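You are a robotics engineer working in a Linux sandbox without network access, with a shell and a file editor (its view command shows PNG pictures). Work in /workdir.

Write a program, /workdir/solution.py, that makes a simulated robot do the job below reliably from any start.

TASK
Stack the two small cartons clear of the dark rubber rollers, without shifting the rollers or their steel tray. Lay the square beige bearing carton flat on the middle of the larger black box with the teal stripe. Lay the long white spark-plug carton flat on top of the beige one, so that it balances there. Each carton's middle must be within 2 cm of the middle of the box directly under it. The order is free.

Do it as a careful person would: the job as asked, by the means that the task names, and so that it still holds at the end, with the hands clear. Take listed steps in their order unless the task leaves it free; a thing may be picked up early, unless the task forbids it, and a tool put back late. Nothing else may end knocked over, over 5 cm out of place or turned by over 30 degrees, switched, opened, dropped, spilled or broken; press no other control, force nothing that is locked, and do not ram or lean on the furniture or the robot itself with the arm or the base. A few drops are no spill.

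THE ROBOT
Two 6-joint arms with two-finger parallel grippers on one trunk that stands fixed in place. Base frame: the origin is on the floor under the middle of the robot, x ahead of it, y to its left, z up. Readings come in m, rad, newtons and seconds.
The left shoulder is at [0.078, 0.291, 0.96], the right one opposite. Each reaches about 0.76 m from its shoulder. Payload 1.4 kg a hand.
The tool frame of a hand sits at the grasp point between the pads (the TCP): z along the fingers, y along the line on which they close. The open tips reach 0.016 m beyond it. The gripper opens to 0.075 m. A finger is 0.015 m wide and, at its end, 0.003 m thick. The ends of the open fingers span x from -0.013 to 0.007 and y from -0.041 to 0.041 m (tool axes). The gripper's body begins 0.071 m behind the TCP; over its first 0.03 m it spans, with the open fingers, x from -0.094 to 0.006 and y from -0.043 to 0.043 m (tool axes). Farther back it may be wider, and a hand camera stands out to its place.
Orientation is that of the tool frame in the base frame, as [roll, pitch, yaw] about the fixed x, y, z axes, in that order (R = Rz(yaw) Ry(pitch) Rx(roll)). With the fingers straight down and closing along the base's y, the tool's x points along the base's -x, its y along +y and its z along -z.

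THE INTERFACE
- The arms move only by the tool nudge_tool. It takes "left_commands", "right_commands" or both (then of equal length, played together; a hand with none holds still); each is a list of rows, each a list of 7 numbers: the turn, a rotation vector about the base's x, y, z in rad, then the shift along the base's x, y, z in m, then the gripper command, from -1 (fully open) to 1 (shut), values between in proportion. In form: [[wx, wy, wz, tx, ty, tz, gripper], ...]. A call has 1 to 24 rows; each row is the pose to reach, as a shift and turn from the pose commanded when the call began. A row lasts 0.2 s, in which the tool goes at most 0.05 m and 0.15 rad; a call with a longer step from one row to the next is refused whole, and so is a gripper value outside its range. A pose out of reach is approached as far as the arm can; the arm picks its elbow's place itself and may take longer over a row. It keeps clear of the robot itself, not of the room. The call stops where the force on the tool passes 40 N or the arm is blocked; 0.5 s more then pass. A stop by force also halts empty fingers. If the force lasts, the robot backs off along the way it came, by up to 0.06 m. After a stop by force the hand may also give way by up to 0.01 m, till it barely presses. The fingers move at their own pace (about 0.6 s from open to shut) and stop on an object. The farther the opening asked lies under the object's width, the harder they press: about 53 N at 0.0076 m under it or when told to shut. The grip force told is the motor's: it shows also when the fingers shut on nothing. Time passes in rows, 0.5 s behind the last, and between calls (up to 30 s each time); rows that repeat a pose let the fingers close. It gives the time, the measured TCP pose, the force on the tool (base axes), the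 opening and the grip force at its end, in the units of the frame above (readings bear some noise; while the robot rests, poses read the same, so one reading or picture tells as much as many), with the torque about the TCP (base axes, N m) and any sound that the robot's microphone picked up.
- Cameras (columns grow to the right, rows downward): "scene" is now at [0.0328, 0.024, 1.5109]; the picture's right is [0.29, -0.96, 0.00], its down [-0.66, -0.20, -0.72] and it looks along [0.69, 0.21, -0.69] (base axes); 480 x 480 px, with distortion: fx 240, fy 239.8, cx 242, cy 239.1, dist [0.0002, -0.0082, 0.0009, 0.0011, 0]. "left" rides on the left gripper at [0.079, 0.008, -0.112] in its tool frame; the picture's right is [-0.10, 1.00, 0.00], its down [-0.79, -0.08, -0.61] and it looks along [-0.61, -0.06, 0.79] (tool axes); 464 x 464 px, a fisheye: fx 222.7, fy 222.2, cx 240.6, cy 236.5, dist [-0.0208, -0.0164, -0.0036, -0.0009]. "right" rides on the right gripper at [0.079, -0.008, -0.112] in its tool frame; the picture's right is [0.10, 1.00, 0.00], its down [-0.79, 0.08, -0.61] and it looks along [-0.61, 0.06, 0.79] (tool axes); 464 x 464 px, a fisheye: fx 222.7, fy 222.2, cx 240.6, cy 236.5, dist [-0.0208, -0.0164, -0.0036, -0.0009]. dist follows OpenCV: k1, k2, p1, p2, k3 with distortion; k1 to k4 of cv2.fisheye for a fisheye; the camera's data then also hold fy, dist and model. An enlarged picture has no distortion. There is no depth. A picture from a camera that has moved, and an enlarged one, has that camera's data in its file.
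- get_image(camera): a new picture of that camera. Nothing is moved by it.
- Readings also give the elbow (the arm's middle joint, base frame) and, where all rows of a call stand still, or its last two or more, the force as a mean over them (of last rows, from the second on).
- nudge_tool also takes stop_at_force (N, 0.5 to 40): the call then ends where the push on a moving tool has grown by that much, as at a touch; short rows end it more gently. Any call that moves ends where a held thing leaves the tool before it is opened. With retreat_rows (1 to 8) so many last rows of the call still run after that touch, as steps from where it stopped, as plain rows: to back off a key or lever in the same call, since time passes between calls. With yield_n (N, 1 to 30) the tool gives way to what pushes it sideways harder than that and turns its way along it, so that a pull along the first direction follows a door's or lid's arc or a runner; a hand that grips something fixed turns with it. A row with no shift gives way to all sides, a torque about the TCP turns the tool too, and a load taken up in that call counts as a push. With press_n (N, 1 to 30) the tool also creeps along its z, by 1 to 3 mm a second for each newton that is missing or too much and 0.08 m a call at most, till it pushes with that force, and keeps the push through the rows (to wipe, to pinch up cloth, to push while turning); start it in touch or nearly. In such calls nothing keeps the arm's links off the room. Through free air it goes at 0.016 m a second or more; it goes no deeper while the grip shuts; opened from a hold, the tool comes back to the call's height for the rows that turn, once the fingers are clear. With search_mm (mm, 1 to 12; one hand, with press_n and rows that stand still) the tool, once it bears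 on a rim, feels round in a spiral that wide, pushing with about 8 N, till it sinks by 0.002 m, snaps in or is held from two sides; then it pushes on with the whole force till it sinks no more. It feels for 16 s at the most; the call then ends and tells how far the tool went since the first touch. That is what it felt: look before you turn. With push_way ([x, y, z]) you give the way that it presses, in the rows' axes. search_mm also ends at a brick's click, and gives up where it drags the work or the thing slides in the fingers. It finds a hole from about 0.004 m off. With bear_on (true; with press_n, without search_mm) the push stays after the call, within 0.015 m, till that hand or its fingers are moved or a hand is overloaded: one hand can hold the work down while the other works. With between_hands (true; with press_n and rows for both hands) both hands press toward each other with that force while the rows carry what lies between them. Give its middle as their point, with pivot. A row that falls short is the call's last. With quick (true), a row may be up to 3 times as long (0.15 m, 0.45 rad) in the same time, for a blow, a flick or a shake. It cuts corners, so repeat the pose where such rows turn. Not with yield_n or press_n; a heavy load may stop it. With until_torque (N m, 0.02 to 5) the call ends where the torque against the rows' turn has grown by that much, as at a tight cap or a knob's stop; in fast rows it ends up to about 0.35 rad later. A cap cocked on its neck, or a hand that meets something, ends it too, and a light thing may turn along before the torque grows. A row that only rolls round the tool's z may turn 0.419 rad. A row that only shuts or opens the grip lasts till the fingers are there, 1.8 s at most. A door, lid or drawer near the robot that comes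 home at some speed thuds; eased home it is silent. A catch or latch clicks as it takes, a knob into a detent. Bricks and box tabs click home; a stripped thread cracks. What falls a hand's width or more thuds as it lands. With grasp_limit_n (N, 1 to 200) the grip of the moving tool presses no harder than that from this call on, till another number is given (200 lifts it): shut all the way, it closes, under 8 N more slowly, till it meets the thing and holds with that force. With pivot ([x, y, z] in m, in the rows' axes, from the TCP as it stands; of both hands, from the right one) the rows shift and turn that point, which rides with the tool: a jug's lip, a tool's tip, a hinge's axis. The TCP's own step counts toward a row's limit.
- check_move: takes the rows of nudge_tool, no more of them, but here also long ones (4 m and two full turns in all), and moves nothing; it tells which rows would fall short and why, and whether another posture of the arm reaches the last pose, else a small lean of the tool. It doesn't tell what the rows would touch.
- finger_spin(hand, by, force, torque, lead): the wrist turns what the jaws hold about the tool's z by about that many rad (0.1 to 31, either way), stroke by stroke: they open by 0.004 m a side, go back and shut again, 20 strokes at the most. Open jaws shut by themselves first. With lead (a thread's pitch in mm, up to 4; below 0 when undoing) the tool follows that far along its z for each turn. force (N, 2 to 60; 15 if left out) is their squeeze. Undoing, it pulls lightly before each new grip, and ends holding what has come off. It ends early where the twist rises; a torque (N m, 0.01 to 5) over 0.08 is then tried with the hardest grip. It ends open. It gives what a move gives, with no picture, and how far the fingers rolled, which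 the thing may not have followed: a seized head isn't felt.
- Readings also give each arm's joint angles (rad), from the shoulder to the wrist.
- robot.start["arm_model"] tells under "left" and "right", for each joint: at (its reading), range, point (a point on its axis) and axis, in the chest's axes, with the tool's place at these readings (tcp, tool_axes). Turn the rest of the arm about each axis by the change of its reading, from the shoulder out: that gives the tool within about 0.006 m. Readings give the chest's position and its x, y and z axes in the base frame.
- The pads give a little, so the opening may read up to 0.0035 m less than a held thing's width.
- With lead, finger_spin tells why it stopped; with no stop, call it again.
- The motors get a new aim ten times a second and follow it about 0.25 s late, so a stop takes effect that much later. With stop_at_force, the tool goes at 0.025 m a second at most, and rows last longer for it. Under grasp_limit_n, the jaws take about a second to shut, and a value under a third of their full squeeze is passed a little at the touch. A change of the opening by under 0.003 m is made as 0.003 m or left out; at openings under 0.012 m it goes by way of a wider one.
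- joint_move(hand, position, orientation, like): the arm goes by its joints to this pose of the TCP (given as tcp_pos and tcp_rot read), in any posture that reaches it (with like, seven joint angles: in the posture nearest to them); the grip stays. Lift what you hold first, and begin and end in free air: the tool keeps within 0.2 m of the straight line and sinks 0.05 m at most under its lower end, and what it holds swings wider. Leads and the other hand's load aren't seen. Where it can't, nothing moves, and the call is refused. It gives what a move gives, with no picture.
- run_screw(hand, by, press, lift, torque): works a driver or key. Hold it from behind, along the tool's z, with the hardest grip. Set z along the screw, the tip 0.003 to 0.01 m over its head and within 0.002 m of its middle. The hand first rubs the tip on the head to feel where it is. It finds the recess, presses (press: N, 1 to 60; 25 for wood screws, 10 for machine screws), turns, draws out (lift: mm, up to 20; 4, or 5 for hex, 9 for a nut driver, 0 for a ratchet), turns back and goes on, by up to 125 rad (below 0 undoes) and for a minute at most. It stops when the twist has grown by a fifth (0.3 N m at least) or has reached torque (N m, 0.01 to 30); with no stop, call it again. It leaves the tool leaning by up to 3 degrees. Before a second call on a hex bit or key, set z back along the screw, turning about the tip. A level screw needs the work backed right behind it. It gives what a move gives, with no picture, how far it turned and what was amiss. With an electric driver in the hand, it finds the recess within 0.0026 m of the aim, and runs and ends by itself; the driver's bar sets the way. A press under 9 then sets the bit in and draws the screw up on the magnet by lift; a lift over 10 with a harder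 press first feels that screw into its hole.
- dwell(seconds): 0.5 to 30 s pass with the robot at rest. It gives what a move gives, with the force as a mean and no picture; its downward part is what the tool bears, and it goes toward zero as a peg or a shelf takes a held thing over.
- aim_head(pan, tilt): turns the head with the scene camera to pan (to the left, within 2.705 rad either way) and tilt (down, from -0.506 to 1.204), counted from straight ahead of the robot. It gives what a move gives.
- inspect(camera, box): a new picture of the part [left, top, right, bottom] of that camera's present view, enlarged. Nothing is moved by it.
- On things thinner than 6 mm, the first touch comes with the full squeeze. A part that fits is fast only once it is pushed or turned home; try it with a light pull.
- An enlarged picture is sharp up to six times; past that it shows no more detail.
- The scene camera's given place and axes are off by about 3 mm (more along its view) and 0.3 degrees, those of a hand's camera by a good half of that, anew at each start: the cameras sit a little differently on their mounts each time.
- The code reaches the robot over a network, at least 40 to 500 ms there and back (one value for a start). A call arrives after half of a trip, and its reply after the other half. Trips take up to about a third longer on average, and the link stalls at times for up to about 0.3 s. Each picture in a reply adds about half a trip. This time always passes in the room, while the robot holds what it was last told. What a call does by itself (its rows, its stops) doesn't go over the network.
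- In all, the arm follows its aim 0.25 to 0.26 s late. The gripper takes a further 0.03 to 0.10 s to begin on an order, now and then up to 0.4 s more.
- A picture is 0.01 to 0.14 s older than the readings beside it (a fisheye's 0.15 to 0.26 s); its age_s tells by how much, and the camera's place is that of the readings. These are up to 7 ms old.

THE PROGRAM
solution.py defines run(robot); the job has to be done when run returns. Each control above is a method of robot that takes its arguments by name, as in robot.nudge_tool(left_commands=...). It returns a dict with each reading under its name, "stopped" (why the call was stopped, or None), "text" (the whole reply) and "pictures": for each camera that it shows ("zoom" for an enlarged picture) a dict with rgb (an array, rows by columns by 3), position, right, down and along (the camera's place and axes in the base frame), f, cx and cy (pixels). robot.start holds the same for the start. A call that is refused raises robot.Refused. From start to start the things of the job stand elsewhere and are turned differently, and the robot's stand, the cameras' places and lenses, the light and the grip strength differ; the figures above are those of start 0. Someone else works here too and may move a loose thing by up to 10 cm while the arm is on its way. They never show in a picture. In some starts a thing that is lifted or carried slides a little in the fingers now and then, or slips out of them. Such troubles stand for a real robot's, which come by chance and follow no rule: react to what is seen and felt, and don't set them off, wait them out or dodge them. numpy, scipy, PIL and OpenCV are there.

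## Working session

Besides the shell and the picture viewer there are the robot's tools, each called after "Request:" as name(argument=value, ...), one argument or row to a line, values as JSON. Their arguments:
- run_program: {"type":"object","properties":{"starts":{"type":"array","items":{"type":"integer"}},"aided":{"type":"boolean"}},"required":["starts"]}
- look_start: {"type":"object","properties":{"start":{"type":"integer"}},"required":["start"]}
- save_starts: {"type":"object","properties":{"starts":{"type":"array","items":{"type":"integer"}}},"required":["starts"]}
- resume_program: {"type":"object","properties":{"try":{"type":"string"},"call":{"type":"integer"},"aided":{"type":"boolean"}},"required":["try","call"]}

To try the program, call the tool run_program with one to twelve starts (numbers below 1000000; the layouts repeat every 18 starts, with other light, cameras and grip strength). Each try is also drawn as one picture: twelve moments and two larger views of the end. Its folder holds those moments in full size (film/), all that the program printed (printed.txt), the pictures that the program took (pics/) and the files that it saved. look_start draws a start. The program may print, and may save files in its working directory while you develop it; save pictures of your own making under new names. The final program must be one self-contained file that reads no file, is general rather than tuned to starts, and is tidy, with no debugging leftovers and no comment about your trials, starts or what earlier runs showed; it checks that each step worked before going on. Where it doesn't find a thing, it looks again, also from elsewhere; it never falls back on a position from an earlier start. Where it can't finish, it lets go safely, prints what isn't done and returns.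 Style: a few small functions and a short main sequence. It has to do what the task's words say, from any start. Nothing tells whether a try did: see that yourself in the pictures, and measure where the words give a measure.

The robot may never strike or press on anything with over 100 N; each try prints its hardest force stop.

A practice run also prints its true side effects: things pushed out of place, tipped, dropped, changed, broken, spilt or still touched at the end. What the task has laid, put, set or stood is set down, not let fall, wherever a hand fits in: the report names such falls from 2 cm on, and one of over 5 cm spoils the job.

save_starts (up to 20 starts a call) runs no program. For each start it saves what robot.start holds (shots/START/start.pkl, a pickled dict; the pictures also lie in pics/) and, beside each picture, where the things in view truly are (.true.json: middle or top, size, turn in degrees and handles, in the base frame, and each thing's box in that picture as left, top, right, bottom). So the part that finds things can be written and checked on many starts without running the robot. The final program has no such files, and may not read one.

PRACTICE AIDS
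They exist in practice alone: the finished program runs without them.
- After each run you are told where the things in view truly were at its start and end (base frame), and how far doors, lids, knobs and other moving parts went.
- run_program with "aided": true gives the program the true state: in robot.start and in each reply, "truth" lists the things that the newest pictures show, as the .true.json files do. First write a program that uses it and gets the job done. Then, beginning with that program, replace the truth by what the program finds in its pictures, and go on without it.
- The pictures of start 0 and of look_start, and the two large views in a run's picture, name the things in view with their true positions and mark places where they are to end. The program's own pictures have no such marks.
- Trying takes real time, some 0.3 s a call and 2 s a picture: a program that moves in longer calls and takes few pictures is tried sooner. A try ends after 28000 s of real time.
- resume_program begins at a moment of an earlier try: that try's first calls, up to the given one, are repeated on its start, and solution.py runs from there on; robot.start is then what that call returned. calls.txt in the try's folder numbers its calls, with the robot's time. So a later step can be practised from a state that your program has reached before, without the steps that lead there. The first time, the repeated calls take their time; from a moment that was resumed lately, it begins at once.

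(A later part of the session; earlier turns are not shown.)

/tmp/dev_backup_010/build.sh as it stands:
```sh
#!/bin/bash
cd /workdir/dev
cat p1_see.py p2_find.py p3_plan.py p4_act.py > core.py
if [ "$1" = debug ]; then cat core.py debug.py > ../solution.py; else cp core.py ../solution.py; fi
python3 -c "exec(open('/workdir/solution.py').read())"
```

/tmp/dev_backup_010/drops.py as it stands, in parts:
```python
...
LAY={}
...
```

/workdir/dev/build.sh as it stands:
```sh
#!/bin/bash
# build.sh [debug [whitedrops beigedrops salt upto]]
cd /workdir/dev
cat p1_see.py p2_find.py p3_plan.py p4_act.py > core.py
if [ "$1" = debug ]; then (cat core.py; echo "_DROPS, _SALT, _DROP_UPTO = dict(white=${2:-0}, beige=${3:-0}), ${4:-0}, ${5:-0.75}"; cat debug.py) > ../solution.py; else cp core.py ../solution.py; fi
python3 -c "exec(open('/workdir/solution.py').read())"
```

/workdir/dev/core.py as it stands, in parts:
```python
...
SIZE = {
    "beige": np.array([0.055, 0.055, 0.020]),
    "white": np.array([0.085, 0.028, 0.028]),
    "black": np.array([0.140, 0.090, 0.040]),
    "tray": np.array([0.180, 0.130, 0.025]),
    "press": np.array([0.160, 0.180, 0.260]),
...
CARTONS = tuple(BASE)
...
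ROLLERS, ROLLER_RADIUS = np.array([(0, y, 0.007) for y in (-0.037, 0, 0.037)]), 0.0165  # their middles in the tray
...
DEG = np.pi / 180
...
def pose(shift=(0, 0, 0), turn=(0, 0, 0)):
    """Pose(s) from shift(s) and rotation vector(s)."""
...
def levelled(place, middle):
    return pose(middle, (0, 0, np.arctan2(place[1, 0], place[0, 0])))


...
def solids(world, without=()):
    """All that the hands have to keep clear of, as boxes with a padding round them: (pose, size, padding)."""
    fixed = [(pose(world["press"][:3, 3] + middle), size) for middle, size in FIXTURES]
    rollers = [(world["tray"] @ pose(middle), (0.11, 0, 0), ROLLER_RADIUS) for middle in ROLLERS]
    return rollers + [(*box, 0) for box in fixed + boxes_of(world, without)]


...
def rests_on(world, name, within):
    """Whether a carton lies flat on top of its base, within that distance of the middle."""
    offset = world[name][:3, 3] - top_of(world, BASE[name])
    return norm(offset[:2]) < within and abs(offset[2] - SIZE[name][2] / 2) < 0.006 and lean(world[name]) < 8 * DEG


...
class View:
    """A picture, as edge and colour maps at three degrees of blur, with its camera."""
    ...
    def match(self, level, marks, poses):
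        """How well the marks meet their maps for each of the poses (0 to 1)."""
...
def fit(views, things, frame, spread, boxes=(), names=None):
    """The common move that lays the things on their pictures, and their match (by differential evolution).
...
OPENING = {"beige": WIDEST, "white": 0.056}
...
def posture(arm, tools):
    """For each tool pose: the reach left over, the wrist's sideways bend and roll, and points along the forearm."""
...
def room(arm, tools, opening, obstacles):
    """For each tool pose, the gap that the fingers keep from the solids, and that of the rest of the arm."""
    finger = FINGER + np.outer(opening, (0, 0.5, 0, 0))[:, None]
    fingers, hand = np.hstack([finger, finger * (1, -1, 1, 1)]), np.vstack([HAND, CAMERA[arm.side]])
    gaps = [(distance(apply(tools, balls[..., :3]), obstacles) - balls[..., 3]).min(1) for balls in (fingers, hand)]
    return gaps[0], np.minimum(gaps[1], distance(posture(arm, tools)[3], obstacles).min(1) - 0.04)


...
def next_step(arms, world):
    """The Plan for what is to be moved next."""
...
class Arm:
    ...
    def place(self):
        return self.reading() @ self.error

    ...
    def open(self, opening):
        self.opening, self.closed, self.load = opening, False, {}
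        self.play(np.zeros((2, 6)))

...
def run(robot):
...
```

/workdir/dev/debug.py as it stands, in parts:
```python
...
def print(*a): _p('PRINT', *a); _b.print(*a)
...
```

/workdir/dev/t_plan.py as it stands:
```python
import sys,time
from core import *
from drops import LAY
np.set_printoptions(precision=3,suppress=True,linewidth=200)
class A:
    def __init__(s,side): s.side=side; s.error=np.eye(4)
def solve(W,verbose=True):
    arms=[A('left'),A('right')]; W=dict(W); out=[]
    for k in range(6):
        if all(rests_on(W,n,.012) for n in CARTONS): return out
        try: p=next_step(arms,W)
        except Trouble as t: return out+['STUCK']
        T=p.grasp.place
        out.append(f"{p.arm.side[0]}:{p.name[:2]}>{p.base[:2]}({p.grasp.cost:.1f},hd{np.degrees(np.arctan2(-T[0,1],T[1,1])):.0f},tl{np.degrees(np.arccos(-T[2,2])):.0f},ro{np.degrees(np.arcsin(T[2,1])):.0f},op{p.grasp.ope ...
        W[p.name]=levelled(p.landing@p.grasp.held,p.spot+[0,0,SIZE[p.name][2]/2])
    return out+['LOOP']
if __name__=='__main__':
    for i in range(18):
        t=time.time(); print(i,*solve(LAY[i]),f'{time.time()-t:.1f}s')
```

```bash
cd /workdir/dev; cat > t_first.py <<'E'
"""first look of each pick: carton relative to the tray, by the head and after the hand's look"""
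import pickle,glob,sys
from core import *
np.set_printoptions(precision=1,suppress=True,linewidth=200)
TRUE={'beige':np.array([73,18,29.5]),'white':np.array([-33,0,37.5])}
out={'beige':[],'white':[]}
for d in sorted(glob.glob('/workdir/runs/012_*')+glob.glob('/workdir/runs/010_*')):
    LOG,V=pickle.load(open(d+'/log.pkl','rb')); done=set(); W=None; prev=None
    for e in LOG:
        if e['kind']=='world': W=e['world']
        if e['kind']=='fit' and e['who']=='locate' and 'every' in e:
            if len(e['things'])==1 and prev is not None and len(prev['things'])>1 and prev['view']==e['view'] and prev['spread'][3]>.05:
                n=list(e['things'])[0]
                if n not in done and n in CARTONS:
                    done.add(n)
                    v=View(V[e['view']]); v.eye,v.axes=e['eye'],e['axes']
                    seen=e['every']; place=W['tray']@inv(seen['tray'])
                    fr=inv(place)@pose(W[n][:3,3])
                    m,q=fit([v],seen,fr,np.array((.005,.005,.005,.01,.01,.05)),e['boxes'],[n])
                    new=place@m@seen[n]
                    a=(W[n]-W['tray'])[:3,3]*1000-TRUE[n]; b=(new-W['tray'])[:3,3]*1000-TRUE[n]
                    if norm(a)<15:
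                        out[n].append(np.r_[a,b])
                        yaw=lambda P:(np.degrees(np.arctan2(P[1,0],P[0,0]))+45)%90-45
                        print(d[-12:],n,a,b,f'{q:.2f} vs {e["match"]:.2f} yaw {yaw(W[n]):.1f} {yaw(new):.1f}')
            prev=e
for n in out: print(n,np.mean(out[n],0),np.std(out[n],0))
E
./build.sh; python3 t_first.py
```

```text
10_start1001 beige [-1.3 -0.3 -0.6] [-2.  -0.5  0.6] 0.70 vs 0.70 yaw -1.5 -1.4
10_start1001 white [-4.9  1.7  3.3] [-5.4  1.4  3.8] 0.79 vs 0.81 yaw -1.3 -1.5
/010_start11 beige [ 1.   0.8 -0.1] [-1.1  1.2  1.6] 0.69 vs 0.69 yaw -1.9 -1.0
/010_start11 white [-0.8  1.1 -0. ] [-1.3  1.1  0.2] 0.82 vs 0.83 yaw -0.3 0.2
/010_start14 beige [ 2.1 -0.4 -1.7] [ 2.3 -0.3 -1.7] 0.65 vs 0.66 yaw -0.1 0.5
/010_start14 white [-0.2 -0.4 -0. ] [-1.1 -0.4  0.8] 0.79 vs 0.80 yaw -0.1 -0.3
/010_start15 beige [-0.2 -0.4 -0.8] [-1.9 -0.3  0.4] 0.67 vs 0.67 yaw -1.9 -0.9
/010_start15 white [-3.9  1.2  3.6] [-4.2  1.   3.6] 0.76 vs 0.80 yaw -1.3 -1.6
/010_start16 white [-1.7  0.8 -0. ] [-1.4  1.1 -0.3] 0.81 vs 0.82 yaw -0.4 0.3
/010_start16 beige [ 0.2 -0.  -1. ] [ 1.2 -0.1 -1.3] 0.67 vs 0.67 yaw -0.8 -0.9
/010_start17 beige [-1.3 -3.3 -1.6] [-1.4 -3.7 -0.9] 0.70 vs 0.70 yaw 0.2 -0.5
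/010_start17 white [-2.5 -3.1 -0. ] [-3.  -3.   0.5] 0.81 vs 0.82 yaw -0.6 -0.5
10_start2002 beige [-0.6 -2.2 -0.9] [-0.2 -2.4 -0.3] 0.68 vs 0.68 yaw 0.2 0.7
10_start2002 white [-0.6 -0.1 -0. ] [-2.  -0.1  1. ] 0.79 vs 0.80 yaw 0.1 -0.2
10_start3003 beige [ 1.2  0.6 -1. ] [ 2.1  1.  -1.7] 0.67 vs 0.67 yaw -1.0 -0.4
10_start3003 white [-0.7  0.6 -0. ] [-1.   0.7 -0.2] 0.79 vs 0.80 yaw -0.5 -0.1
0_start40004 beige [ 1.1  0.3 -1.8] [ 2.7  0.7 -2.2] 0.66 vs 0.66 yaw 0.3 1.1
0_start40004 white [-0.6  0.4 -0. ] [-0.6  0.2 -0.1] 0.81 vs 0.82 yaw 0.0 -0.0
0_start50005 beige [-0.3 -0.3 -0.8] [-0.3 -0.5 -0.7] 0.68 vs 0.69 yaw -0.2 -0.6
0_start50005 white [-0.7  0.4 -0. ] [-2.8  0.1  2. ] 0.78 vs 0.80 yaw 0.2 -0.4
s/010_start6 white [-2.   1.3 -0. ] [-3.1  1.1  1. ] 0.79 vs 0.83 yaw -0.5 -0.4
s/010_start6 beige [-1.2  1.3 -0.9] [-0.7 -0.1 -0.6] 0.68 vs 0.68 yaw -1.6 -1.9
_start600006 beige [ 0.4  0.3 -1.8] [ 1.3 -0.1 -1.9] 0.68 vs 0.68 yaw 0.2 -0.2
_start600006 white [-0.5  0.3 -0. ] [-1.1  0.1  0.7] 0.77 vs 0.78 yaw -0.0 -0.5
s/012_start0 beige [ 1.6 -1.7 -2. ] [ 1.8 -2.2 -2.2] 0.66 vs 0.67 yaw 0.4 -0.6
s/012_start0 white [-1.  -2.2 -0. ] [-3.  -2.   1.4] 0.78 vs 0.79 yaw -0.2 -0.2
s/012_start1 beige [ 2.1 -0.3 -2.3] [ 1.4 -0.3 -1.7] 0.67 vs 0.68 yaw -0.0 -0.8
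s/012_start1 white [-0.5  0.2 -0. ] [-1.2 -0.   0.8] 0.75 vs 0.76 yaw -0.2 -0.7
/012_start11 beige [ 2.9  0.4 -2.4] [ 1.3  1.3 -0.8] 0.66 vs 0.67 yaw -1.1 -0.3
/012_start11 white [-0.7  0.8 -0. ] [-1.8  0.8  0.8] 0.83 vs 0.84 yaw -0.3 0.0
/012_start13 beige [ 1.6 -0.8 -1.8] [ 1.3 -1.9 -1. ] 0.61 vs 0.62 yaw 0.2 -1.0
/012_start13 white [-0.4 -1.  -0. ] [-0.1 -0.9 -0.2] 0.82 vs 0.82 yaw -0.5 -0.5
s/012_start2 beige [ 1.8 -0.5 -1.7] [ 0.8  0.  -0.5] 0.67 vs 0.68 yaw -2.1 -0.7
s/012_start2 white [-0.4  0.1 -0. ] [-1.   0.2  0.5] 0.81 vs 0.83 yaw -0.4 -0.3
12_start2002 beige [ 0.5 -1.9 -1.9] [-1.  -1.9 -0.1] 0.71 vs 0.71 yaw 0.3 -0.0
12_start2002 white [-0.7 -2.5 -0. ] [-2.3 -2.3  1.3] 0.79 vs 0.80 yaw -0.2 -0.4
_start600006 beige [ 0.8 -0.2 -2.2] [ 1.9 -1.  -2.6] 0.68 vs 0.69 yaw -0.1 -1.6
_start600006 white [-0.4  0.1 -0. ] [-2.2 -0.1  1.1] 0.79 vs 0.80 yaw -0.1 -0.6
s/012_start8 beige [-3.9 -2.2  3.7] [-0.1 -2.3 -0.1] 0.67 vs 0.68 yaw -1.1 -0.5
beige [ 0.4 -0.5 -1.2  0.5 -0.7 -0.9] [1.5 1.1 1.3 1.4 1.3 1. ]
white [-1.2 -0.   0.4 -2.  -0.1  1. ] [1.2 1.3 1.1 1.3 1.2 1.1]
```

```bash
cd /workdir/dev; for d in ../runs/012_*; do awk -v d=$d '/ (carry|lay) to /{s=$0; sub(/.*off \[/,"",s); sub(/\].*/,"",s); n=split(s,a," "); r=sqrt(a[1]^2+a[2]^2+a[3]^2); if(r>9) print substr(d,13), $0}' $d/trace.txt; done | sed 's/  */ /g' | cut -c1-170
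```

```text
start1 51s #26 l carry to [632.5 29.8 877.3] hd -7 tl 40 x3 off [ 0.7 -1.7 21.5] 1.8 w 55.0 F [-1.6 0.8 0.4]
start1 143s #75 l carry to [529.5 10. 877.8] hd 0 tl 32 x3 off [-0.5 -1.1 10.5] 1.0 w 27.4 F [-5. 4.2 -1.7]
start1 264s #134 l lay to [595. 190.9 942.4] hd 0 tl 31 x1 off [ 2.6 -4.2 -7.6] 0.4 w 56.2 F [ 0. -0.2 -0.9]
start11 40s #24 r carry to [639.1 -77. 878.2] hd 5 tl 38 x3 off [-0.1 0.1 17.6] 1.0 w 55.9 F [-6.3 -2.8 -1.5]
start13 47s #28 l carry to [622.4 -19.2 877.5] hd -7 tl 43 x3 off [ 0.5 -1.6 21.8] 1.3 w 55.6 F [-4.6 2.3 -0.2]
start13 200s #122 l lay to [615.3 147.8 933.1] hd -20 tl 39 x1 off [-0.3 -0.4 -9. ] 0.9 w 56.3 F [-3.9 1. -3. ]
start2 41s #25 r carry to [638.7 -74.2 879.2] hd -2 tl 38 x3 off [ 2.4 2. 20.7] 2.0 w 54.6 F [2.1 1.6 2.1]
start2 61s #38 r carry to [595.7 101.7 883.9] hd 32 tl 53 x1 off [3.7 1.9 8.7] 1.6 w 30.8 F [7.4 5.7 0.9]
start2 266s #146 l carry to [567.5 57.2 889.8] hd -0 tl 51 x2 off [-0.7 -0.1 12.7] 1.0 w 0.0 F [-5.8 2.9 2. ]
start2 329s #179 l carry to [546.5 33.4 865.8] hd 1 tl 35 x3 off [ 0.5 -3.5 18.2] 1.6 w 27.5 F [ 3. -0.9 1.4]
start2002 46s #25 l carry to [609.3 28.5 876.1] hd -10 tl 52 x2 off [-0.2 -0.6 17.9] 2.0 w 55.8 F [-3.9 1.5 1. ]
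start2002 139s #78 l carry to [535.7 43.5 898.9] hd -4 tl 42 x1 off [ -0.2 0.1 -10.4] 0.9 w 5.6 F [-3.6 2.2 -0.7]
start2002 296s #154 l carry to [550.1 134.1 901.1] hd -11 tl 36 x2 off [ 4.2 -0.8 18.9] 2.1 w 27.6 F [-2.1 -0.2 0.8]
start600006 56s #33 l carry to [588.2 73.7 888.4] hd -7 tl 47 x2 off [ 2.1 -0.3 16.9] 2.1 w 55.8 F [-1.8 1. 0.9]
start600006 66s #39 l carry to [547.9 156.3 876.8] hd -9 tl 60 x2 off [-0.7 1. 11.8] 1.2 w 55.0 F [-1.9 0. 0.7]
start600006 124s #74 l carry to [516.5 13.1 880.4] hd -0 tl 32 x3 off [-1. -2.7 11.1] 1.1 w 27.7 F [-1.9 1.9 -0.2]
start600006 198s #112 l carry to [498.3 111. 879.7] hd 7 tl 39 x3 off [ 0.6 -4.6 15.3] 1.5 w 27.7 F [-1.6 1.6 0.7]
```

```bash
cd /workdir/dev; cat > calls.py <<'E'
import pickle,sys,numpy as np
np.set_printoptions(precision=1,suppress=True,linewidth=200)
LOG,V=pickle.load(open(sys.argv[1]+'/log.pkl','rb'))
for e in LOG:
    if e['kind']=='call' and int(sys.argv[2])<=e['n']<=int(sys.argv[3]):
        k=[x for x in e['args'] if 'commands' in x]
        if not k: print(e['n'],e['name']); continue
        h=k[0].split('_')[0]; rows=np.array(e['args'][k[0]]); r=e['reply']
        print(e['n'],f"{r['clock']:.1f}",len(rows),'last',rows[-1,3:6]*1000,np.degrees(rows[-1,:3]),'z',rows[:,5]*1000,'->',np.array(r[h+'_tcp_pos'])*1000,np.array(r[h+'_force']),r['stopped'])
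        if len(sys.argv)>4: print(r['text'][:400])
E
python3 calls.py ../runs/012_start1 19 29; python3 calls.py ../runs/012_start13 23 30;  python3 calls.py ../runs/012_start1 26 26 t
```

```text
19 38.4 4 last [ 10.4  -3.2 -27.7] [ 0.7  0.3 -0.5] z [ -9.2 -18.5 -27.7 -27.7] -> [632.5  24.8 856.5] [-8.3  3.2  0.2] None
20 get_image
21 41.6 5 last [1.9 1.9 1.5] [ 0.1 -1.5  0.7] z [17.5 17.5  9.5  1.5  1.5] -> [633.5  26.1 857.1] [-13.1   7.8  -0.1] None
22 get_image
23 45.6 4 last [0. 0. 0.] [0. 0. 0.] z [0. 0. 0. 0.] -> [635.6  26.  857.6] [-4.8  1.7 -0.1] None
24 47.9 4 last [-8.9  2.3 26. ] [-0. -0. -0.] z [ 8.7 17.3 26.  26. ] -> [625.1  31.7 863.9] [ 7.2 -4.7 -0.4] None
25 49.4 3 last [ 1.6 -3.4 19.7] [-0.9 -1.7 -0. ] z [ 9.8 19.7 19.7] -> [624.7  29.6 878.2] [ 0.   0.4 -2.4] None
26 51.4 5 last [ 2.  -1.3  5.4] [-0.4 -0.8  0.3] z [21.4 21.4 13.4  5.4  5.4] -> [627.3  26.7 904.9] [-1.6  0.8  0.4] None
27 get_image
28 55.0 6 last [-12.8  52.2 -20.4] [ 0.8 -0.7 -1.7] z [ -4.1  -8.1 -12.2 -16.3 -20.4 -20.4] -> [614.6  78.3 868.5] [10.8 -6.1 -0.6] None
29 56.5 3 last [-0.1  0.6 16. ] [-0.8 -1.3 -0.6] z [ 8. 16. 16.] -> [614.5  78.1 884.5] [ 3.4 -2.  -2. ] None
23 38.7 5 last [-1.3 -1.2  3.5] [-0.3 -0.1 -0.3] z [19.5 19.5 11.5  3.5  3.5] -> [637.7 -15.4 853. ] [-9.4  6.2  0.5] None
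24 get_image
25 42.2 4 last [0. 0. 0.] [0. 0. 0.] z [0. 0. 0. 0.] -> [639.3 -16.8 852.1] [-2.2  2.1  0.3] None
26 43.7 4 last [-8.9  2.2 26. ] [-0. -0. -0.] z [ 8.7 17.3 26.  26. ] -> [628.8 -12.1 857.3] [ 7.6 -4.5 -0.9] None
27 45.0 3 last [ 1.6 -2.5 20.8] [-1.  -1.4 -0.1] z [10.4 20.8 20.8] -> [626.9 -12.4 872.3] [ 9.7 -4.  -2.2] None
28 46.6 5 last [ 3.5 -2.2  5.8] [-0.4 -1.1 -0.1] z [21.8 21.8 13.8  5.8  5.8] -> [630.9 -16.2 900. ] [-4.6  2.3 -0.2] None
29 get_image
30 49.5 6 last [ -0.7  52.7 -19.5] [ 2.3 -3.1  3.5] z [ -3.9  -7.8 -11.7 -15.6 -19.5 -19.5] -> [626.7  33.2 862.8] [ 7.9 -4.7 -1. ] None
26 51.4 5 last [ 2.  -1.3  5.4] [-0.4 -0.8  0.3] z [21.4 21.4 13.4  5.4  5.4] -> [627.3  26.7 904.9] [-1.6  0.8  0.4] None
clock: 51.4
left_tcp_pos: [0.6273, 0.0267, 0.9049]
left_tcp_rot: [-3.044, 0.805, 3.121]
left_force: [-1.6, 0.8, 0.4]
left_wrist_torque: [-0.02, 0.06, 0.0]
left_width: 0.055
left_grasp_force: 13.4
left_joint angles: [0.49, 0.974, 0.0, 0.855, 0.532, 1.81, 0.328]
left_elbow: [0.27, 0.1878, 1.1081]
right_tcp_pos: [0.2219, -0.3309, 1.0012]
right_tcp_rot: [-3.136, 0.0, 3.14]
right_force: [1.2, 0.3, 0.3]
```

```bash
cd /workdir/dev; cat > t_sag.py <<'E'
import pickle,glob,sys,re,numpy as np
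np.set_printoptions(precision=1,suppress=True,linewidth=200)
Z=[];O=[]
for d in sorted(glob.glob('/workdir/runs/012_*')):
    LOG,V=pickle.load(open(d+'/log.pkl','rb'))
    calls={e['n']:e for e in LOG if e['kind']=='call'}
    who={}
    for line in open(d+'/trace.txt'):
        m=re.match(r'\s+\d+s #(\d+) (.) (\w+) to .* x(\d+) off \[(.*?)\]',line)
        if m:
            for i in range(int(m[1])-int(m[4])+1,int(m[1])+1): who[i]=m[3]
    cmd={};pos={}
    for n,e in calls.items():
        r=e['reply']; k=[x for x in e['args'] if 'commands' in x]
        if k:
            h=k[0].split('_')[0]; rows=np.array(e['args'][k[0]]); p=np.array(r[h+'_tcp_pos'])
            cmd[h]=cmd[h]+rows[-1,3:6]
            if r['stopped']: cmd[h]=p
            if who.get(n)=='carry' and np.linalg.norm(rows[-1,3:5])>.025:
                Z.append([((p-pos[h]-rows[-1,3:6])*1000)[2],(p-cmd[h])[2]*1000,rows[-1,5]*1000,(pos[h]-(cmd[h]-rows[-1,3:6]))[2]*1000])
            O.append((who.get(n),(p-cmd[h])*1000,p[0]))
        if 'left_tcp_pos' in r:
            for h in('left','right'):
                pos[h]=np.array(r[h+'_tcp_pos']); cmd.setdefault(h,pos[h])
Z=np.array(Z); print('miss z, pos-cmd after, asked dz, pos-cmd before'); print(Z[np.argsort(Z[:,0])][:14]); print(np.percentile(Z,[0,5,25,50,75,95,100],axis=0))
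for w in('pick','approach','carry','lay','park'):
    print(w,np.percentile([o[1][2] for o in O if o[0]==w],[0,5,25,50,75,95,100]))
E
python3 t_sag.py
```

```text
Traceback (most recent call last):
  File "/workdir/dev/t_sag.py", line 17, in <module>
    cmd[h]=cmd[h]+rows[-1,3:6]
           ~~~^^^
KeyError: 'left'
```

```bash
cd /workdir/dev; python3 - <<'E'
s=open('t_sag.py').read()
s=s.replace("            cmd[h]=cmd[h]+rows[-1,3:6]\n","            if h not in cmd: cmd[h]=p-rows[-1,3:6]; pos[h]=cmd[h]\n            cmd[h]=cmd[h]+rows[-1,3:6]\n")
s=s.replace("pos[h]=np.array(r[h+'_tcp_pos']); cmd.setdefault(h,pos[h])","pos[h]=np.array(r[h+'_tcp_pos'])")
open('t_sag.py','w').write(s)
E
python3 t_sag.py; python3 calls.py ../runs/012_start1 1 19
```

```text
miss z, pos-cmd after, asked dz, pos-cmd before
[[-18.6 -15.8 -26.5   2.8]
 [-17.7 -16.1 -19.5   1.6]
 [-17.2 -17.  -21.5   0.2]
 [-16.  -16.  -20.4   0.1]
 [-15.  -14.7 -18.3   0.3]
 [-14.7  -5.8  44.4   8.9]
 [-11.6 -15.    4.4  -3.3]
 [-10.6 -12.5 -11.9  -1.9]
 [-10.5  -6.5  13.8   4. ]
 [-10.4   0.    5.3  10.4]
 [-10.3  -8.6  -3.9   1.7]
 [ -9.2 -12.2  -4.   -3. ]
 [ -9.    3.4   3.7  12.4]
 [ -8.7  -6.7  -2.9   2. ]]
[[-18.6 -18.1 -26.5 -22. ]
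 [-15.9 -16.9 -20.2 -18.4]
 [ -5.7 -14.8  -2.9 -12.4]
 [ -0.2  -9.    3.9  -6.8]
 [  2.   -3.1   7.4   0.2]
 [  5.4   3.2  22.9   7.1]
 [  9.4   9.1  44.4  12.4]]
pick [-3.6 -2.8 -1.1  2.2  5.1 11.  13.1]
approach [-10.7   0.2   4.3   6.3   8.8  17.3 152.3]
carry [-22.2 -18.6 -14.6  -8.8  -0.4   5.5  14.8]
lay [-13.8  -9.2  -5.   -2.    0.4   5.3   6.7]
park [-21.6  -9.1  -0.1   2.8  18.3  49.2  66. ]
1 1.8 5 last [-78.1  86.9 -10.9] [ 0.4 -0.1  0.1] z [ -2.7  -5.4  -8.2 -10.9 -10.9] -> [ 202.7  267.4 1001.8] [ 0.9 -1.5  2. ] None
2 4.3 8 last [ -87.2 -200.9   18.4] [-0.3  0.1  0.1] z [ 2.6  5.3  7.9 10.5 13.1 15.8 18.4 18.4] -> [ 223.5 -330.9 1001.8] [ 1.9 -0.7  1.7] None
3 aim_head
4 get_image
5 inspect
6 14.4 8 last [ 127.3 -137.4   -1.8] [ -3.2 -28.1 -14.2] z [-0.3 -0.5 -0.8 -1.  -1.3 -1.5 -1.8 -1.8] -> [327.1 134.1 998.3] [ 0.8 -0.3  0.8] None
7 17.6 11 last [278.8 -99.1 -38.3] [ -5.3 -15.7   9. ] z [ -3.8  -7.7 -11.5 -15.3 -19.1 -23.  -26.8 -30.6 -34.5 -38.3 -38.3] -> [603.7  32.8 963.9] [-9.   5.  -2.6] None
8 get_image
9 21.4 6 last [  8.8   0.6 -52.8] [-1.3  2.4  1.3] z [-10.6 -21.1 -31.7 -42.2 -52.8 -52.8] -> [615.5  35.3 914.5] [ 5.5 -2.6  2.2] None
10 23.3 5 last [-3.  -1.9 -3.4] [-0.6  0.2 -0.1] z [12.6 12.6  4.6 -3.4 -3.4] -> [611.4  34.8 907. ] [-2.8  0.5  0.7] None
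11 25.3 5 last [ 1.1 -1.4  4.1] [-0.  -0.7 -0.4] z [20.1 20.1 12.1  4.1  4.1] -> [612.7  32.1 913.7] [-2.6  2.  -0.2] None
12 27.2 5 last [-0.2  1.3 -2.6] [ 0.4  0.2 -0.2] z [13.4 13.4  5.4 -2.6 -2.6] -> [613.9  32.5 915.7] [ 0.9 -1.1  1.4] None
13 get_image
14 30.2 5 last [  9.5  -4.2 -34.6] [ 0.5  0.4 -0.3] z [ -8.7 -17.3 -26.  -34.6 -34.6] -> [620.  30. 873.] [-7.6  3.4 -1.2] None
15 31.6 2 last [ 3.4 -1.7  8.1] [-0.5 -1.  -0.2] z [8.1 8.1] -> [624.3  27.6 879. ] [-4.3  1.7 -0.9] None
16 33.5 5 last [-0.9  0.7  2.1] [-0. -0. -0.] z [18.  18.  10.1  2.1  2.1] -> [624.2  26.4 883.4] [-1.1  0.9 -0.1] None
17 35.5 5 last [-0.8  1.9 -2.3] [0.  0.2 0. ] z [13.6 13.6  5.7 -2.3 -2.3] -> [621.7  29.2 885.1] [-5.9  4.  -0.1] None
18 get_image
19 38.4 4 last [ 10.4  -3.2 -27.7] [ 0.7  0.3 -0.5] z [ -9.2 -18.5 -27.7 -27.7] -> [632.5  24.8 856.5] [-8.3  3.2  0.2] None
```

```bash
cd /workdir/dev; cat > t_lag.py <<'E'
import pickle,glob,sys,re,numpy as np
np.set_printoptions(precision=0,suppress=True,linewidth=200)
for d in sys.argv[1:]:
    LOG,V=pickle.load(open(d+'/log.pkl','rb'))
    calls={e['n']:e for e in LOG if e['kind']=='call'}
    who={}
    for line in open(d+'/trace.txt'):
        m=re.match(r'\s+\d+s #(\d+) (.) (\w+) to .* x(\d+) off \[(.*?)\]',line)
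        if m:
            for i in range(int(m[1])-int(m[4])+1,int(m[1])+1): who[i]=m[3]
    cmd={};out=[];lw=None
    for n,e in calls.items():
        r=e['reply']; k=[x for x in e['args'] if 'commands' in x]
        if k:
            h=k[0].split('_')[0]; rows=np.array(e['args'][k[0]]); p=np.array(r[h+'_tcp_pos'])
            if h not in cmd: cmd[h]=p-rows[-1,3:6]
            cmd[h]=cmd[h]+rows[-1,3:6]
            if r['stopped']: cmd[h]=p
            w=who.get(n,'sink' if 'stop_at_force' in e['args'] else 'grip')
            if w!=lw: out.append(f'\n{n} {h[0]} {w}:'); lw=w
            out.append(f"{(p-cmd[h])[2]*1000:.0f}{'S' if r['stopped'] else ''}")
    print(d,' '.join(out).replace('\n',' | '))
E
python3 t_lag.py ../runs/012_start1 ../runs/012_start11 ../runs/012_start8; grep -h STOPPED ../runs/012_*/trace.txt | sort | uniq -c | cut -c1-250
```

```text
../runs/012_start1  | 1 l park: 0 0  | 6 l pick: -2 2  | 9 l approach: 6 2 4 9 1 -1 1 5 4 3  | 23 l grip: 4  | 24 l carry: -16 -21 0 -16 -16 -15 -0 -3 -15 -14  | 38 l lay: -9 -8 -3 -3  | 43 l sink: 0S  | 44 l grip: 0  | 45 l lay: -2  | 46 l park: -10 -1 3  | 52 l pick: 2 6  | 55 l approach: 9 1 -2 -1 6 8 7 9 7 5 8 6 7  | 72 l grip: 2  | 73 l carry: -12 -8 2 -7 -6  | 80 l grip: -7  | 81 l park: -9 2 1  | 87 l hand_views: -0 3  | 90 l park: 3 3  | 92 r hand_views: -2 3  | 95 r park: -1 -1  | 97 l pick: -2 6  | 100 l approach: 6 1 -5 2 7 7 7 7 9 8  | 113 l grip: 5  | 114 l carry: -12 -10 -8 -7 -9 8 3 3 -1  | 128 l lay: 3 4 5  | 132 l sink: 0S  | 133 l grip: 0  | 134 l lay: -7  | 135 l park: -7 3 1
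../runs/012_start11  | 1 l park: 0 0  | 6 r pick: -1 5  | 9 r approach: 9 6 2 -2 7 8 2 7 7  | 21 r grip: 7  | 22 r carry: -14 -17 0 -15 -17 -16 -16 -18  | 35 r lay: -1 -3 -2  | 39 r sink: 0S  | 40 r grip: 0  | 41 r lay: -3  | 42 r park: -10 3 3  | 48 r pick: 1 2  | 51 r approach: 8 5 10 10 9 8 8 9  | 62 r grip: 5  | 63 r carry: -9 -9 0 1 1 3 7 9  | 75 r grip: 9  | 76 r park: -7 2 3  | 82 l hand_views: -3 1  | 85 l park: -2 -0  | 87 r hand_views: 2 5  | 90 r park: 2 1  | 92 l pick: -3 -0  | 95 l approach: 3 8 8 6 3 3 1 6 4 5 0 3 6 3  | 113 l grip: 2  | 114 l carry: -11 -12 -9 -10  | 121 l lay: -5 1 -1  | 125 l sink: 0S  | 126 l grip: 0  | 127 l lay: -8  | 128 l park: -7 1 0
../runs/012_start8  | 1 l park: 0 0  | 6 l pick: -2 4  | 9 l approach: 5 6 3 6 6 8 4 5 3 7 6 24 42 60 77 112 152 0S  | 32 l park: -16 -11 -14  | 38 l hand_views: -10 -7  | 41 l park: -22 -11 -12  | 44 r hand_views: 2 8  | 47 r park: -1 -0 1  | 50 l hand_views: -14 -8  | 53 l park: -14 -11  | 55 r hand_views: -1 2  | 58 r park: -0 1  | 63 l hand_views: -14 2  | 66 l park: -11 -4 -4  | 69 r hand_views: -2 11  | 72 r park: -5 2 3  | 75 l hand_views: -6 0  | 78 l park: -5 -3  | 80 r hand_views: -1 5  | 83 r park: 0 2  | 88 l hand_views: -5 11  | 91 l park: -4 4 3  | 94 r hand_views: 0 12  | 97 r park: 5 8 8  | 100 l hand_views: 2 7  | 103 l park: 4 4  | 105 r hand_views: 6 10  | 108 r park: 7 8  | 113 l hand_views: 2 15  | 116 l park: 12 10  | 118 r hand_views: 6 15  | 121 r park: 7 7 8  | 124 l hand_views: 6 12  | 127 l park: 8 8  | 129 r hand_views: 6 10  | 132 r park: 9 11  | 137 l hand_views: 8 21  | 140 l park: 20 14 11  | 143 r hand_views: 6 17  | 146 r park: 8 16 20  | 149 l hand_views: 12 16  | 152 l park: 12 14  | 154 r hand_views: 14 20  | 157 r park: 18 17  | 162 l hand_views: 9 23  | 165 l park: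 21 25 23  | 168 r hand_views: 15 24  | 171 r park: 15 18  | 173 l hand_views: 21 26  | 176 l park: 23 24  | 178 r hand_views: 15 20  | 181 r park: 17 16  | 186 l hand_views: 20 34  | 189 l park: 32 30  | 191 r hand_views: 16 26  | 194 r park: 22 22 26  | 197 l hand_views: 27 32  | 200 l park: 28 28  | 202 r hand_views: 21 24  | 205 r park: 22 24  | 210 l hand_views: 27 41  | 213 l park: 36 39 38  | 216 r hand_views: 21 30  | 219 r park: 22 27 31  | 222 l hand_views: 36 39  | 225 l park: 37 39  | 227 r hand_views: 27 31  | 230 r park: 28 29  | 235 l hand_views: 37 54  | 238 l park: 42 46 45  | 241 r hand_views: 26 37  | 244 r park: 29 31  | 246 l hand_views: 45 51  | 249 l park: 47 47  | 251 r hand_views: 28 31  | 254 r park: 28 29  | 259 l hand_views: 45 46  | 262 l park: 50 51  | 264 r hand_views: 27 26  | 267 r park: 21 34 35  | 270 l hand_views: 47 54  | 273 l park: 51 50  | 275 r hand_views: 32 37  | 278 r park: 33 36  | 283 l hand_views: 49 65  | 286 l park: 45 51 54  | 289 r hand_views: 32 32  | 292 r park: 37 35  | 294 l hand_views: 51 58  | 297 l park: 53 54  | 299 r hand_views: 35 40  | 302 r park: 38 37  | 307 l hand_views: 53 64  | 310 l park: 51 65 64  | 313 r hand_views: 36 50  | 316 r park: 46 49 47  | 319 l hand_views: 64 69  | 322 l park: 64 66  | 324 r hand_views: 43 47  | 327 r park: 45 45
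      1   STOPPED stopped in row 10 (left hand): the force on the tool changed by as much as was asked; the commanded pose now lies on the row's line, as far along as the tool got
      4   STOPPED stopped in row 2 (left hand): the force on the tool changed by as much as was asked; the commanded pose now lies on the row's line, as far along as the tool got
      1   STOPPED stopped in row 3 (left hand): the arm was blocked (hand on something outside); the commanded pose is now the measured one
      3   STOPPED stopped in row 3 (left hand): the force on the tool changed by as much as was asked; the commanded pose now lies on the row's line, as far along as the tool got
      1   STOPPED stopped in row 4 (left hand): the force on the tool changed by as much as was asked; the commanded pose now lies on the row's line, as far along as the tool got
      1   STOPPED stopped in row 4 (right hand): the force on the tool changed by as much as was asked; the commanded pose now lies on the row's line, as far along as the tool got
      1   STOPPED stopped in row 5 (left hand): the force on the tool changed by as much as was asked; the commanded pose now lies on the row's line, as far along as the tool got
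      1   STOPPED stopped in row 5 (left hand): the held thing left the tool; the commanded pose is now the measured one
      1   STOPPED stopped in row 6 (left hand): the force on the tool changed by as much as was asked; the commanded pose now lies on the row's line, as far along as the tool got
      1   STOPPED stopped in row 6 (right hand): the held thing left the tool; the commanded pose is now the measured one
      2   STOPPED stopped in row 7 (left hand): the force on the tool changed by as much as was asked; the commanded pose now lies on the row's line, as far along as the tool got
```

```bash
cd /workdir/dev; cat > t_gap.py <<'E'
from core import *
from drops import LAY
from t_plan import A
arms=[A('left'),A('right')]
for i in (0,1,2,3,8,9):
    W=dict(LAY[i]); out=[]
    for k in range(4):
        if all(rests_on(W,n,.012) for n in CARTONS): break
        p=next_step(arms,W); T=p.grasp.place
        ob=solids(W,[p.name]); bed=ob+[(W['tray']@pose(ROLLERS[1]),(.12,.107,.033),0)]
        g=[np.array(room(p.arm,T[None],p.grasp.opening,o))[:,0]*1000 for o in (ob,bed)]
        l=np.array(room(p.arm,p.landing[None],OPENING[p.name],ob))[:,0]*1000
        out.append(f"{p.arm.side[0]}:{p.name[:2]} hd{np.degrees(np.arctan2(-T[0,1],T[1,1])):.0f} tl{np.degrees(np.arccos(-T[2,2])):.0f} cyl {g[0].round()} bed {g[1].round()} spare {posture(p.arm,T[None])[0][0]*1000:.0f} land {l.round()}")
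        W[p.name]=levelled(p.landing@p.grasp.held,p.spot+[0,0,SIZE[p.name][2]/2])
    print(i,*out,sep=' | ')
E
python3 t_gap.py; python3 - <<'E'
import subprocess,re,glob
import numpy as np
out=subprocess.run('cd /workdir/dev; python3 t_lag.py '+' '.join(d for d in sorted(glob.glob('/workdir/runs/01[02]_*')) if 'start8' not in d),shell=True,capture_output=True,text=True).stdout
for line in out.splitlines():
    seg=re.findall(r'approach: ([-\d S]+)',line); car=re.findall(r'carry: ([-\d S]+)',line)
    f=lambda s:[int(x) for x in s.replace('S','').split()]
    print(line.split()[0][-14:],[max(f(s)) for s in seg],[min(f(s)) for s in car])
E
```

```text
0 | l:be hd-10 tl49 cyl [10. 25.] bed [ 5. 23.] spare 23 land [ 8. 26.] | l:wh hd-0 tl39 cyl [10. 80.] bed [ 9. 79.] spare 33 land [ 9. 60.]
1 | l:be hd-10 tl46 cyl [ 8. 26.] bed [ 8. 24.] spare 30 land [ 7. 27.] | l:wh hd-0 tl33 cyl [10. 83.] bed [ 9. 82.] spare 42 land [10. 72.]
2 | r:be hd-0 tl40 cyl [11. 14.] bed [ 8. 14.] spare 19 land [ 5. 28.] | l:wh hd-0 tl51 cyl [10. 73.] bed [ 9. 72.] spare 37 land [ 9. 33.]
3 | r:wh hd-0 tl33 cyl [10. 83.] bed [ 9. 82.] spare 41 land [ 9. 81.] | r:be hd-0 tl49 cyl [11. 27.] bed [ 8. 27.] spare 9 land [ 5. 36.] | r:wh hd10 tl63 cyl [ 9. 51.] bed [ 9. 51.] spare 242 land [ 9. 50.]
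8 | l:be hd-6 tl52 cyl [11. 15.] bed [ 6. 15.] spare 26 land [ 5. 35.] | r:wh hd-0 tl45 cyl [10. 77.] bed [ 9. 75.] spare 104 land [ 9. 74.]
9 | r:be hd-0 tl40 cyl [11. 14.] bed [ 8. 14.] spare 19 land [ 5. 28.] | l:wh hd-0 tl51 cyl [10. 73.] bed [ 9. 72.] spare 37 land [ 9. 38.]
/010_start1001 [] [-16, -12]
ns/010_start11 [] [-16, -13]
ns/010_start14 [] [-20, -18]
ns/010_start15 [] [-17, -16]
ns/010_start16 [] [-13, -20, -17]
ns/010_start17 [] [-22, -18]
/010_start2002 [] [-23, -15]
/010_start3003 [] [-16, -17]
010_start40004 [] [-16, -15]
010_start50005 [] [-17, -15]
uns/010_start6 [] [-13, -21, -16]
10_start600006 [] [-16, -11]
uns/012_start0 [10, 13, 12] [-22, -11, -11]
uns/012_start1 [9, 9, 9] [-21, -12, -12]
ns/012_start11 [9, 10, 8] [-18, -9, -12]
ns/012_start13 [10, 13, 12] [-20, -10, -7]
uns/012_start2 [7, 8, 20, 17] [-19, -17, -7, -6]
/012_start2002 [6, 10, 9, 9] [-22, -17, -9, -14]
12_start600006 [8, 11, 10] [-19, -13, -12]
```

```bash
cd /workdir/dev; for s in 0 1 13 11 600006; do echo == $s; awk '/shut/{on=1; print "--"} /sink/{on=0} on && /locate|check_hold/' ../runs/012_start$s/trace.txt | sed 's/  */ /g; s/\[ /[/g; s/ locate//' | grep -v check_hold | tr '\n' ';' | sed 's/--;/\n/g' | cut -c1-700; echo; done
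```

```text
== 0

 v6 all 0.45 d [4.1 -2.4 -2.3] [0. 2.8 -0.1]; v7 all 0.46 d [1.1 3. -0.9] [0. 0.1 0. ]; v8 all 0.48 d [1.2 -1.2 0.9] [0.1 0.2 -0.1]; v9 all 0.44 d [1. 0.2 0.5] [0.7 -0.2 0.3]; v10 all 0.37 d [2.5 -5.6 -1.6] [-1.4 1.6 -0.3]; v10 black 0.52 d [-1.7 4.5 3.9] [1.8 0.1 0.8]; v11 all 0.37 d [-0.8 -0.4 -1.2] [-0.1 -1.3 -1.2]; v11 black 0.61 d [-0.1 0.1 0.2] [-0.7 -0. -0. ];
 v18 all 0.52 d [0.7 -2.2 -2.3] [0.8 -0.2 1.1]; v19 all 0.49 d [0.5 1.8 2.1] [0.1 0.1 -0.3]; v22 all 0.49 d [-1.6 -2. -0.9] [0.8 0.6 -1.2]; v23 all 0.44 d [2.5 -11.2 5.1] [1.7 3.9 -5.7]; v24 all 0.54 d [-0.9 1.2 1.2] [-0.7 -0. 0.3]; v24 white 0.80 d [-2.7 0.2 1.5] [0.2 1.2 0.4]; v25 white 0.54 d [11.9 -2.9 0.8] [1. -1. 0.1]; v26 white 0.47 d [0.3 1.2 0.8] [0.5 0.2 -0.8]; v27 white 0.49 d [1.6 -1.2 -0.7] [0.1 1. 0.5];
 v28 all 0.56 d [-0.6 0.1 -1.8] [-0. -1.6 -0.1]; v29 all 0.51 d [-0.4 2.1 0.7] [-0.1 0. -0.3]; v30 all 0.50 d [-0.5 -1.8 1.1] [0. -0.2 0.1]; v31 all 0.48 d [-0.1 -1.3 0.6] [-0.1 0.1 -0.1]; v31 beige 0.60 d [-0.3 0.8 2.3] [2.5 -0.3 0.3]; v32 all 0.45 d [-0.6 -0.2 -2.5] [-2.3 0.3 -0.8]; v32 beige 0.61 d [-0.3 -0.1 0.1] [0.4 0.1 0.3];

== 1

 v7 all 0.51 d [2. -1.6 1.1] [0.9 3.7 0. ]; v8 all 0.49 d [-1.2 2. -0.9] [-0.1 0.3 -0. ]; v9 all 0.47 d [0.3 -1.4 1.6] [-0.1 0.4 0.1]; v10 all 0.46 d [-1.3 2.2 0.2] [0.2 -0.1 0.3]; v10 black 0.66 d [-0.1 -0.5 1.4] [-0.7 0.3 -0.4]; v11 all 0.40 d [0.6 0.2 -1.6] [0.9 -0.4 0.3]; v11 black 0.62 d [-0.1 -0.5 1.1] [-0.7 0.2 -0.2];
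 v19 all 0.51 d [-1.5 1. 0.2] [-0.7 -2.1 -0.3]; v22 all 0.55 d [2.2 0.5 4. ] [-0.1 -0.4 0.3]; v23 all 0.45 d [0.3 1.4 1.7] [-0.7 1.5 6.8]; v24 all 0.54 d [-1.5 0.2 -1.7] [0.1 0.3 -0.2]; v24 white 0.71 d [-0.5 0.2 0.3] [0.2 0.2 0.3]; v25 white 0.67 d [0.2 0.5 -0.6] [0.3 -0.1 -0.3]; v26 white 0.62 d [1.1 -1.3 -0.4] [0.2 -0.2 0.3]; v27 white 0.54 d [-0.8 1.1 0.2] [-0.2 -0. -0.1];
 v28 all 0.48 d [-0.1 -2.6 -2.4] [-0.3 0.1 -0.1]; v29 all 0.47 d [-1.4 2.2 0.9] [-0.2 0. -0.2]; v30 all 0.45 d [0.3 0.3 0.6] [0.2 0.1 0.1]; v31 all 0.46 d [1.3 -0.6 0.5] [-0. -0. 0.6]; v32 all 0.51 d [-0.6 0.5 -0.1] [-0.1 -0. 0.2]; v32 beige 0.62 d [-0.3 0.3 0.5] [0.3 0.2 -0.1]; v33 all 0.47 d [1.9 -2. 0.2] [-0.4 -0.3 0.2]; v33 beige 0.61 d [-0.5 0.8 0.7] [0.8 0.6 -0.4];

== 13

 v7 all 0.50 d [2.4 -2. -0.5] [-3.9 1.8 -1.9]; v8 all 0.45 d [-0.9 1.9 0.7] [-0.5 0.3 -0.4]; v9 all 0.45 d [2. -1.6 -0.3] [-0.4 -0.1 -0.1]; v10 all 0.36 d [0.7 0.6 -0.4] [-0. 1.1 0.3]; v10 black 0.60 d [0.4 0.7 0.7] [1. -1. 0.1]; v11 all 0.36 d [0.6 -0.9 -0.3] [-1.3 1.7 0.3]; v11 black 0.58 d [0.4 0.9 0.4] [1.3 -1.5 -0.1];
 v18 all 0.47 d [0.5 -2.9 -0.6] [0.5 -0.4 0.2]; v19 all 0.45 d [0.6 1.3 1.3] [-0.5 -0.5 -0.3]; v20 all 0.47 d [1. 0.5 -1.4] [0.4 0.4 0.2]; v23 all 0.49 d [-1.2 1.4 -1.7] [0.4 0.4 0.2]; v24 all 0.46 d [0.4 -6.6 8.5] [-0.9 1.8 -2.6]; v25 all 0.53 d [-0.1 -0.8 -2.5] [-0. -0.4 -0.4]; v25 white 0.68 d [2.4 -2.7 0.3] [-0. -0.9 1.6]; v26 white 0.72 d [0.7 -0.5 2.5] [0.1 -0.8 0.2]; v27 white 0.56 d [-1.2 0.9 -0. ] [-1. 0.2 -0.8]; v28 white 0.49 d [-1.1 0.7 -0.3] [0.3 0.6 -0.2];
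 v29 all 0.43 d [-1. 2.3 -3.4] [0.6 0.7 -0.9]; v30 all 0.47 d [0.8 0.9 0.5] [0.3 0.1 0.3]; v31 all 0.48 d [1.1 -3.1 2.5] [0.1 0.2 0.1]; v32 all 0.50 d [-0. 0.4 0.5] [-0.1 0.1 0.1]; v32 beige 0.58 d [1.9 1.2 3.6] [1.2 -2.1 0.7]; v33 all 0.45 d [-1.6 -0.4 -4.2] [-0.9 1.9 -0.6]; v33 beige 0.52 d [-0.7 0.4 1.8] [0.4 0.4 -0. ];

== 11

 v6 all 0.53 d [-0. 1. 2.7] [1.3 -0.4 -0.4]; v7 all 0.45 d [-3.9 1.8 0.8] [-0.2 0.2 -0.2]; v8 all 0.49 d [-2.6 0.1 1.9] [-0.2 0. -0.1]; v9 all 0.51 d [-2. 0.4 0.2] [0.5 -0.1 0.3]; v10 all 0.49 d [-1.3 1.1 1.4] [0.2 -0.5 0.1]; v10 black 0.59 d [-0.5 -0.9 -0.5] [-0. 0.5 -0.3]; v11 all 0.49 d [1.2 0.4 0.6] [-0.1 -0.7 0.1]; v11 black 0.62 d [-0.8 -0.5 -0.4] [-0. 1. -0.1];
 v18 all 0.53 d [-1. 2.7 0.2] [-1. -0.6 -0.1]; v19 all 0.49 d [-1.7 0.8 1.8] [0.1 0.1 0. ]; v20 all 0.47 d [-0.3 1.2 2.9] [-0.7 -0.7 -0. ]; v23 all 0.52 d [9.1 15.2 6.7] [-1.8 6.3 -0.5]; v24 all 0.51 d [4.1 -1.3 3.2] [0.2 -0. -0.3]; v25 all 0.56 d [2.8 -1.3 1.9] [0.4 -0.2 0.6]; v25 white 0.72 d [-3.1 0.2 -1.9] [0.1 1.3 0.1]; v26 white 0.62 d [2.2 1.7 -0. ] [0.3 -0.5 -0.7]; v27 white 0.49 d [-2. -1.6 1. ] [-0.5 0.8 -0.2]; v28 white 0.48 d [0. -1.4 -1.1] [-0.3 0.2 1.1]; v29 white 0.39 d [1.6 0.7 2.1] [0.3 -1.8 -0.4];
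 v30 all 0.48 d [1.2 0.2 -1.7] [0.3 -0. -0. ]; v31 all 0.52 d [0.6 0.7 2.6] [0.5 0.6 -0.6]; v32 all 0.51 d [2.4 -3.9 -1.5] [0.5 -0.5 -0.4]; v32 beige 0.58 d [0.3 0.5 2.4] [0.3 -0.7 0.7]; v33 all 0.47 d [-1.3 -0.7 -2.2] [-0. 0.8 -0.7]; v33 beige 0.53 d [-1.3 1. 1.9] [1. 0.7 0.3];

== 600006

 v8 all 0.48 d [2. -2.7 -2.6] [0.2 5.6 -0.7]; v9 all 0.52 d [1.2 3.8 1.6] [-0.1 0.4 0.1]; v10 all 0.46 d [-1.4 2. 1.3] [-0.1 0.1 -0. ]; v11 all 0.46 d [2.3 1.3 2.3] [-0. 0.2 0. ]; v12 all 0.39 d [0.3 1.4 0.7] [-0.3 0.1 0.1]; v12 black 0.59 d [0.5 0.8 1.6] [-0.2 1.2 -0.5]; v13 all 0.37 d [-0.1 -2.1 -2.2] [0.3 -1.1 0.5]; v13 black 0.54 d [0. -0.2 0.4] [0.3 0.2 0.1];
 v20 all 0.49 d [-0.9 -1.3 -0.1] [-0.8 -1.9 0.1]; v21 all 0.48 d [-1.6 2.8 0.1] [-0.4 0.2 -0. ]; v24 all 0.50 d [-0.4 5.5 4. ] [-0.8 0.5 0.7]; v25 all 0.24 d [11.4 -10.1 1.3] [2.9 8.4 3.2]; v26 all 0.51 d [2.1 -5.3 -1.5] [1. -0.5 -0.9]; v26 white 0.80 d [-2.7 0. 1.6] [0.2 1.1 0.2]; v27 white 0.76 d [1.9 -0.7 -1. ] [0.9 -0.3 0.2]; v28 white 0.70 d [1. -1. -1.] [-0.6 -0.4 0. ]; v29 white 0.64 d [-0.1 0.1 0.2] [-0.3 -0.1 0.3];
 v30 all 0.44 d [0.8 -0.2 1. ] [-0.3 -0.4 -0.3]; v31 all 0.42 d [-1.7 4.3 -1. ] [-0.2 0.2 0.2]; v32 all 0.51 d [-0.4 3.3 1.3] [-0.7 0.4 0.5]; v32 beige 0.57 d [-0.9 1.5 0.2] [1.4 0.9 -0.1]; v33 all 0.53 d [1.5 -1.5 -0.2] [-1.5 -0.9 0.3]; v33 beige 0.58 d [-0.6 0.8 1.6] [1.2 0.6 -0.3];
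```

```bash
cd /workdir/dev; cat > t_wide.py <<'E'
import pickle,glob,sys
from core import *
np.set_printoptions(precision=1,suppress=True,linewidth=200)
M=[]
for d in sorted(glob.glob('/workdir/runs/012_*')+glob.glob('/workdir/runs/010_*')):
    LOG,V=pickle.load(open(d+'/log.pkl','rb')); k=0
    for e in LOG:
        if e['kind']=='fit' and e['who']=='locate' and 'every' in e and len(e['things'])>1 and e['spread'][3]>.05:
            k+=1
            if k>8: break
            t=e['move'][:3,3]*1000; r=Rotation.from_matrix(e['move'][:3,:3]).as_rotvec()/DEG
            M.append(e['match'])
            if e['match']<.45 or norm(r)>6:
                v=View(V[e['view']]); v.eye,v.axes=e['eye'],e['axes']; line=''
                for s in (1,1,1.5,1.5):
                    m,q=fit([v],e['every'],np.eye(4),e['spread']*s,e['boxes'],list(e['things'])); line+=f' {q:.2f}'
                print(d[-12:],e['view'],len(e['things']),f"{e['match']:.2f}",t,r,'|',line,m[:3,3]*1000,Rotation.from_matrix(m[:3,:3]).as_rotvec()/DEG)
print(len(M),np.percentile(M,[0,5,25,50,100]).round(2)*100)
E
python3 t_wide.py
```

```text
/010_start15 2 6 0.55 [-35.    8.5 -23.2] [-5.2 -6.4  3.6] |  0.54 0.54 0.55 0.55 [-35.    8.5 -23.2] [-5.2 -6.4  3.6]
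10_start3003 2 6 0.56 [-29.1   5.3 -31. ] [-4.6 -7.   4.2] |  0.56 0.56 0.56 0.56 [-29.1   5.3 -31. ] [-4.6 -7.   4.2]
s/012_start0 23 4 0.44 [  2.5 -11.2   5.1] [ 1.7  3.9 -5.7] |  0.44 0.44 0.44 0.44 [  1.4 -11.7   4. ] [ 1.7  4.2 -5.8]
s/012_start1 23 4 0.45 [0.3 1.4 1.7] [-0.7  1.5  6.8] |  0.45 0.45 0.45 0.45 [0.4 1.3 1.6] [-0.7  1.5  6.8]
/012_start11 23 4 0.52 [ 9.1 15.2  6.7] [-1.8  6.3 -0.5] |  0.52 0.52 0.52 0.52 [ 9.2 15.5  6.7] [-1.8  6.2 -0.4]
s/012_start2 13 4 0.48 [-0.  -0.3 -5.8] [ 2.6 -0.8 -5.9] |  0.48 0.48 0.48 0.48 [ 0.1 -0.2 -6. ] [ 2.6 -0.9 -5.9]
_start600006 25 4 0.24 [ 11.4 -10.1   1.3] [2.9 8.4 3.2] |  0.26 0.26 0.50 0.50 [ 23.  -35.1  38.9] [ 4.1  9.2 -5. ]
s/012_start8 10 4 0.50 [ -2.9  -6.7 -26.8] [ 2.4 11.8 -2.2] |  0.50 0.47 0.50 0.50 [ -3.   -6.7 -26.8] [ 2.4 11.9 -2.2]
s/012_start8 17 4 0.44 [-14.3  -0.5 -11.7] [-0.3 -2.8  0.5] |  0.45 0.45 0.45 0.45 [-14.8  -1.3 -12.3] [-0.3 -2.6  0.4]
82 [24. 46. 50. 54. 61.]
```

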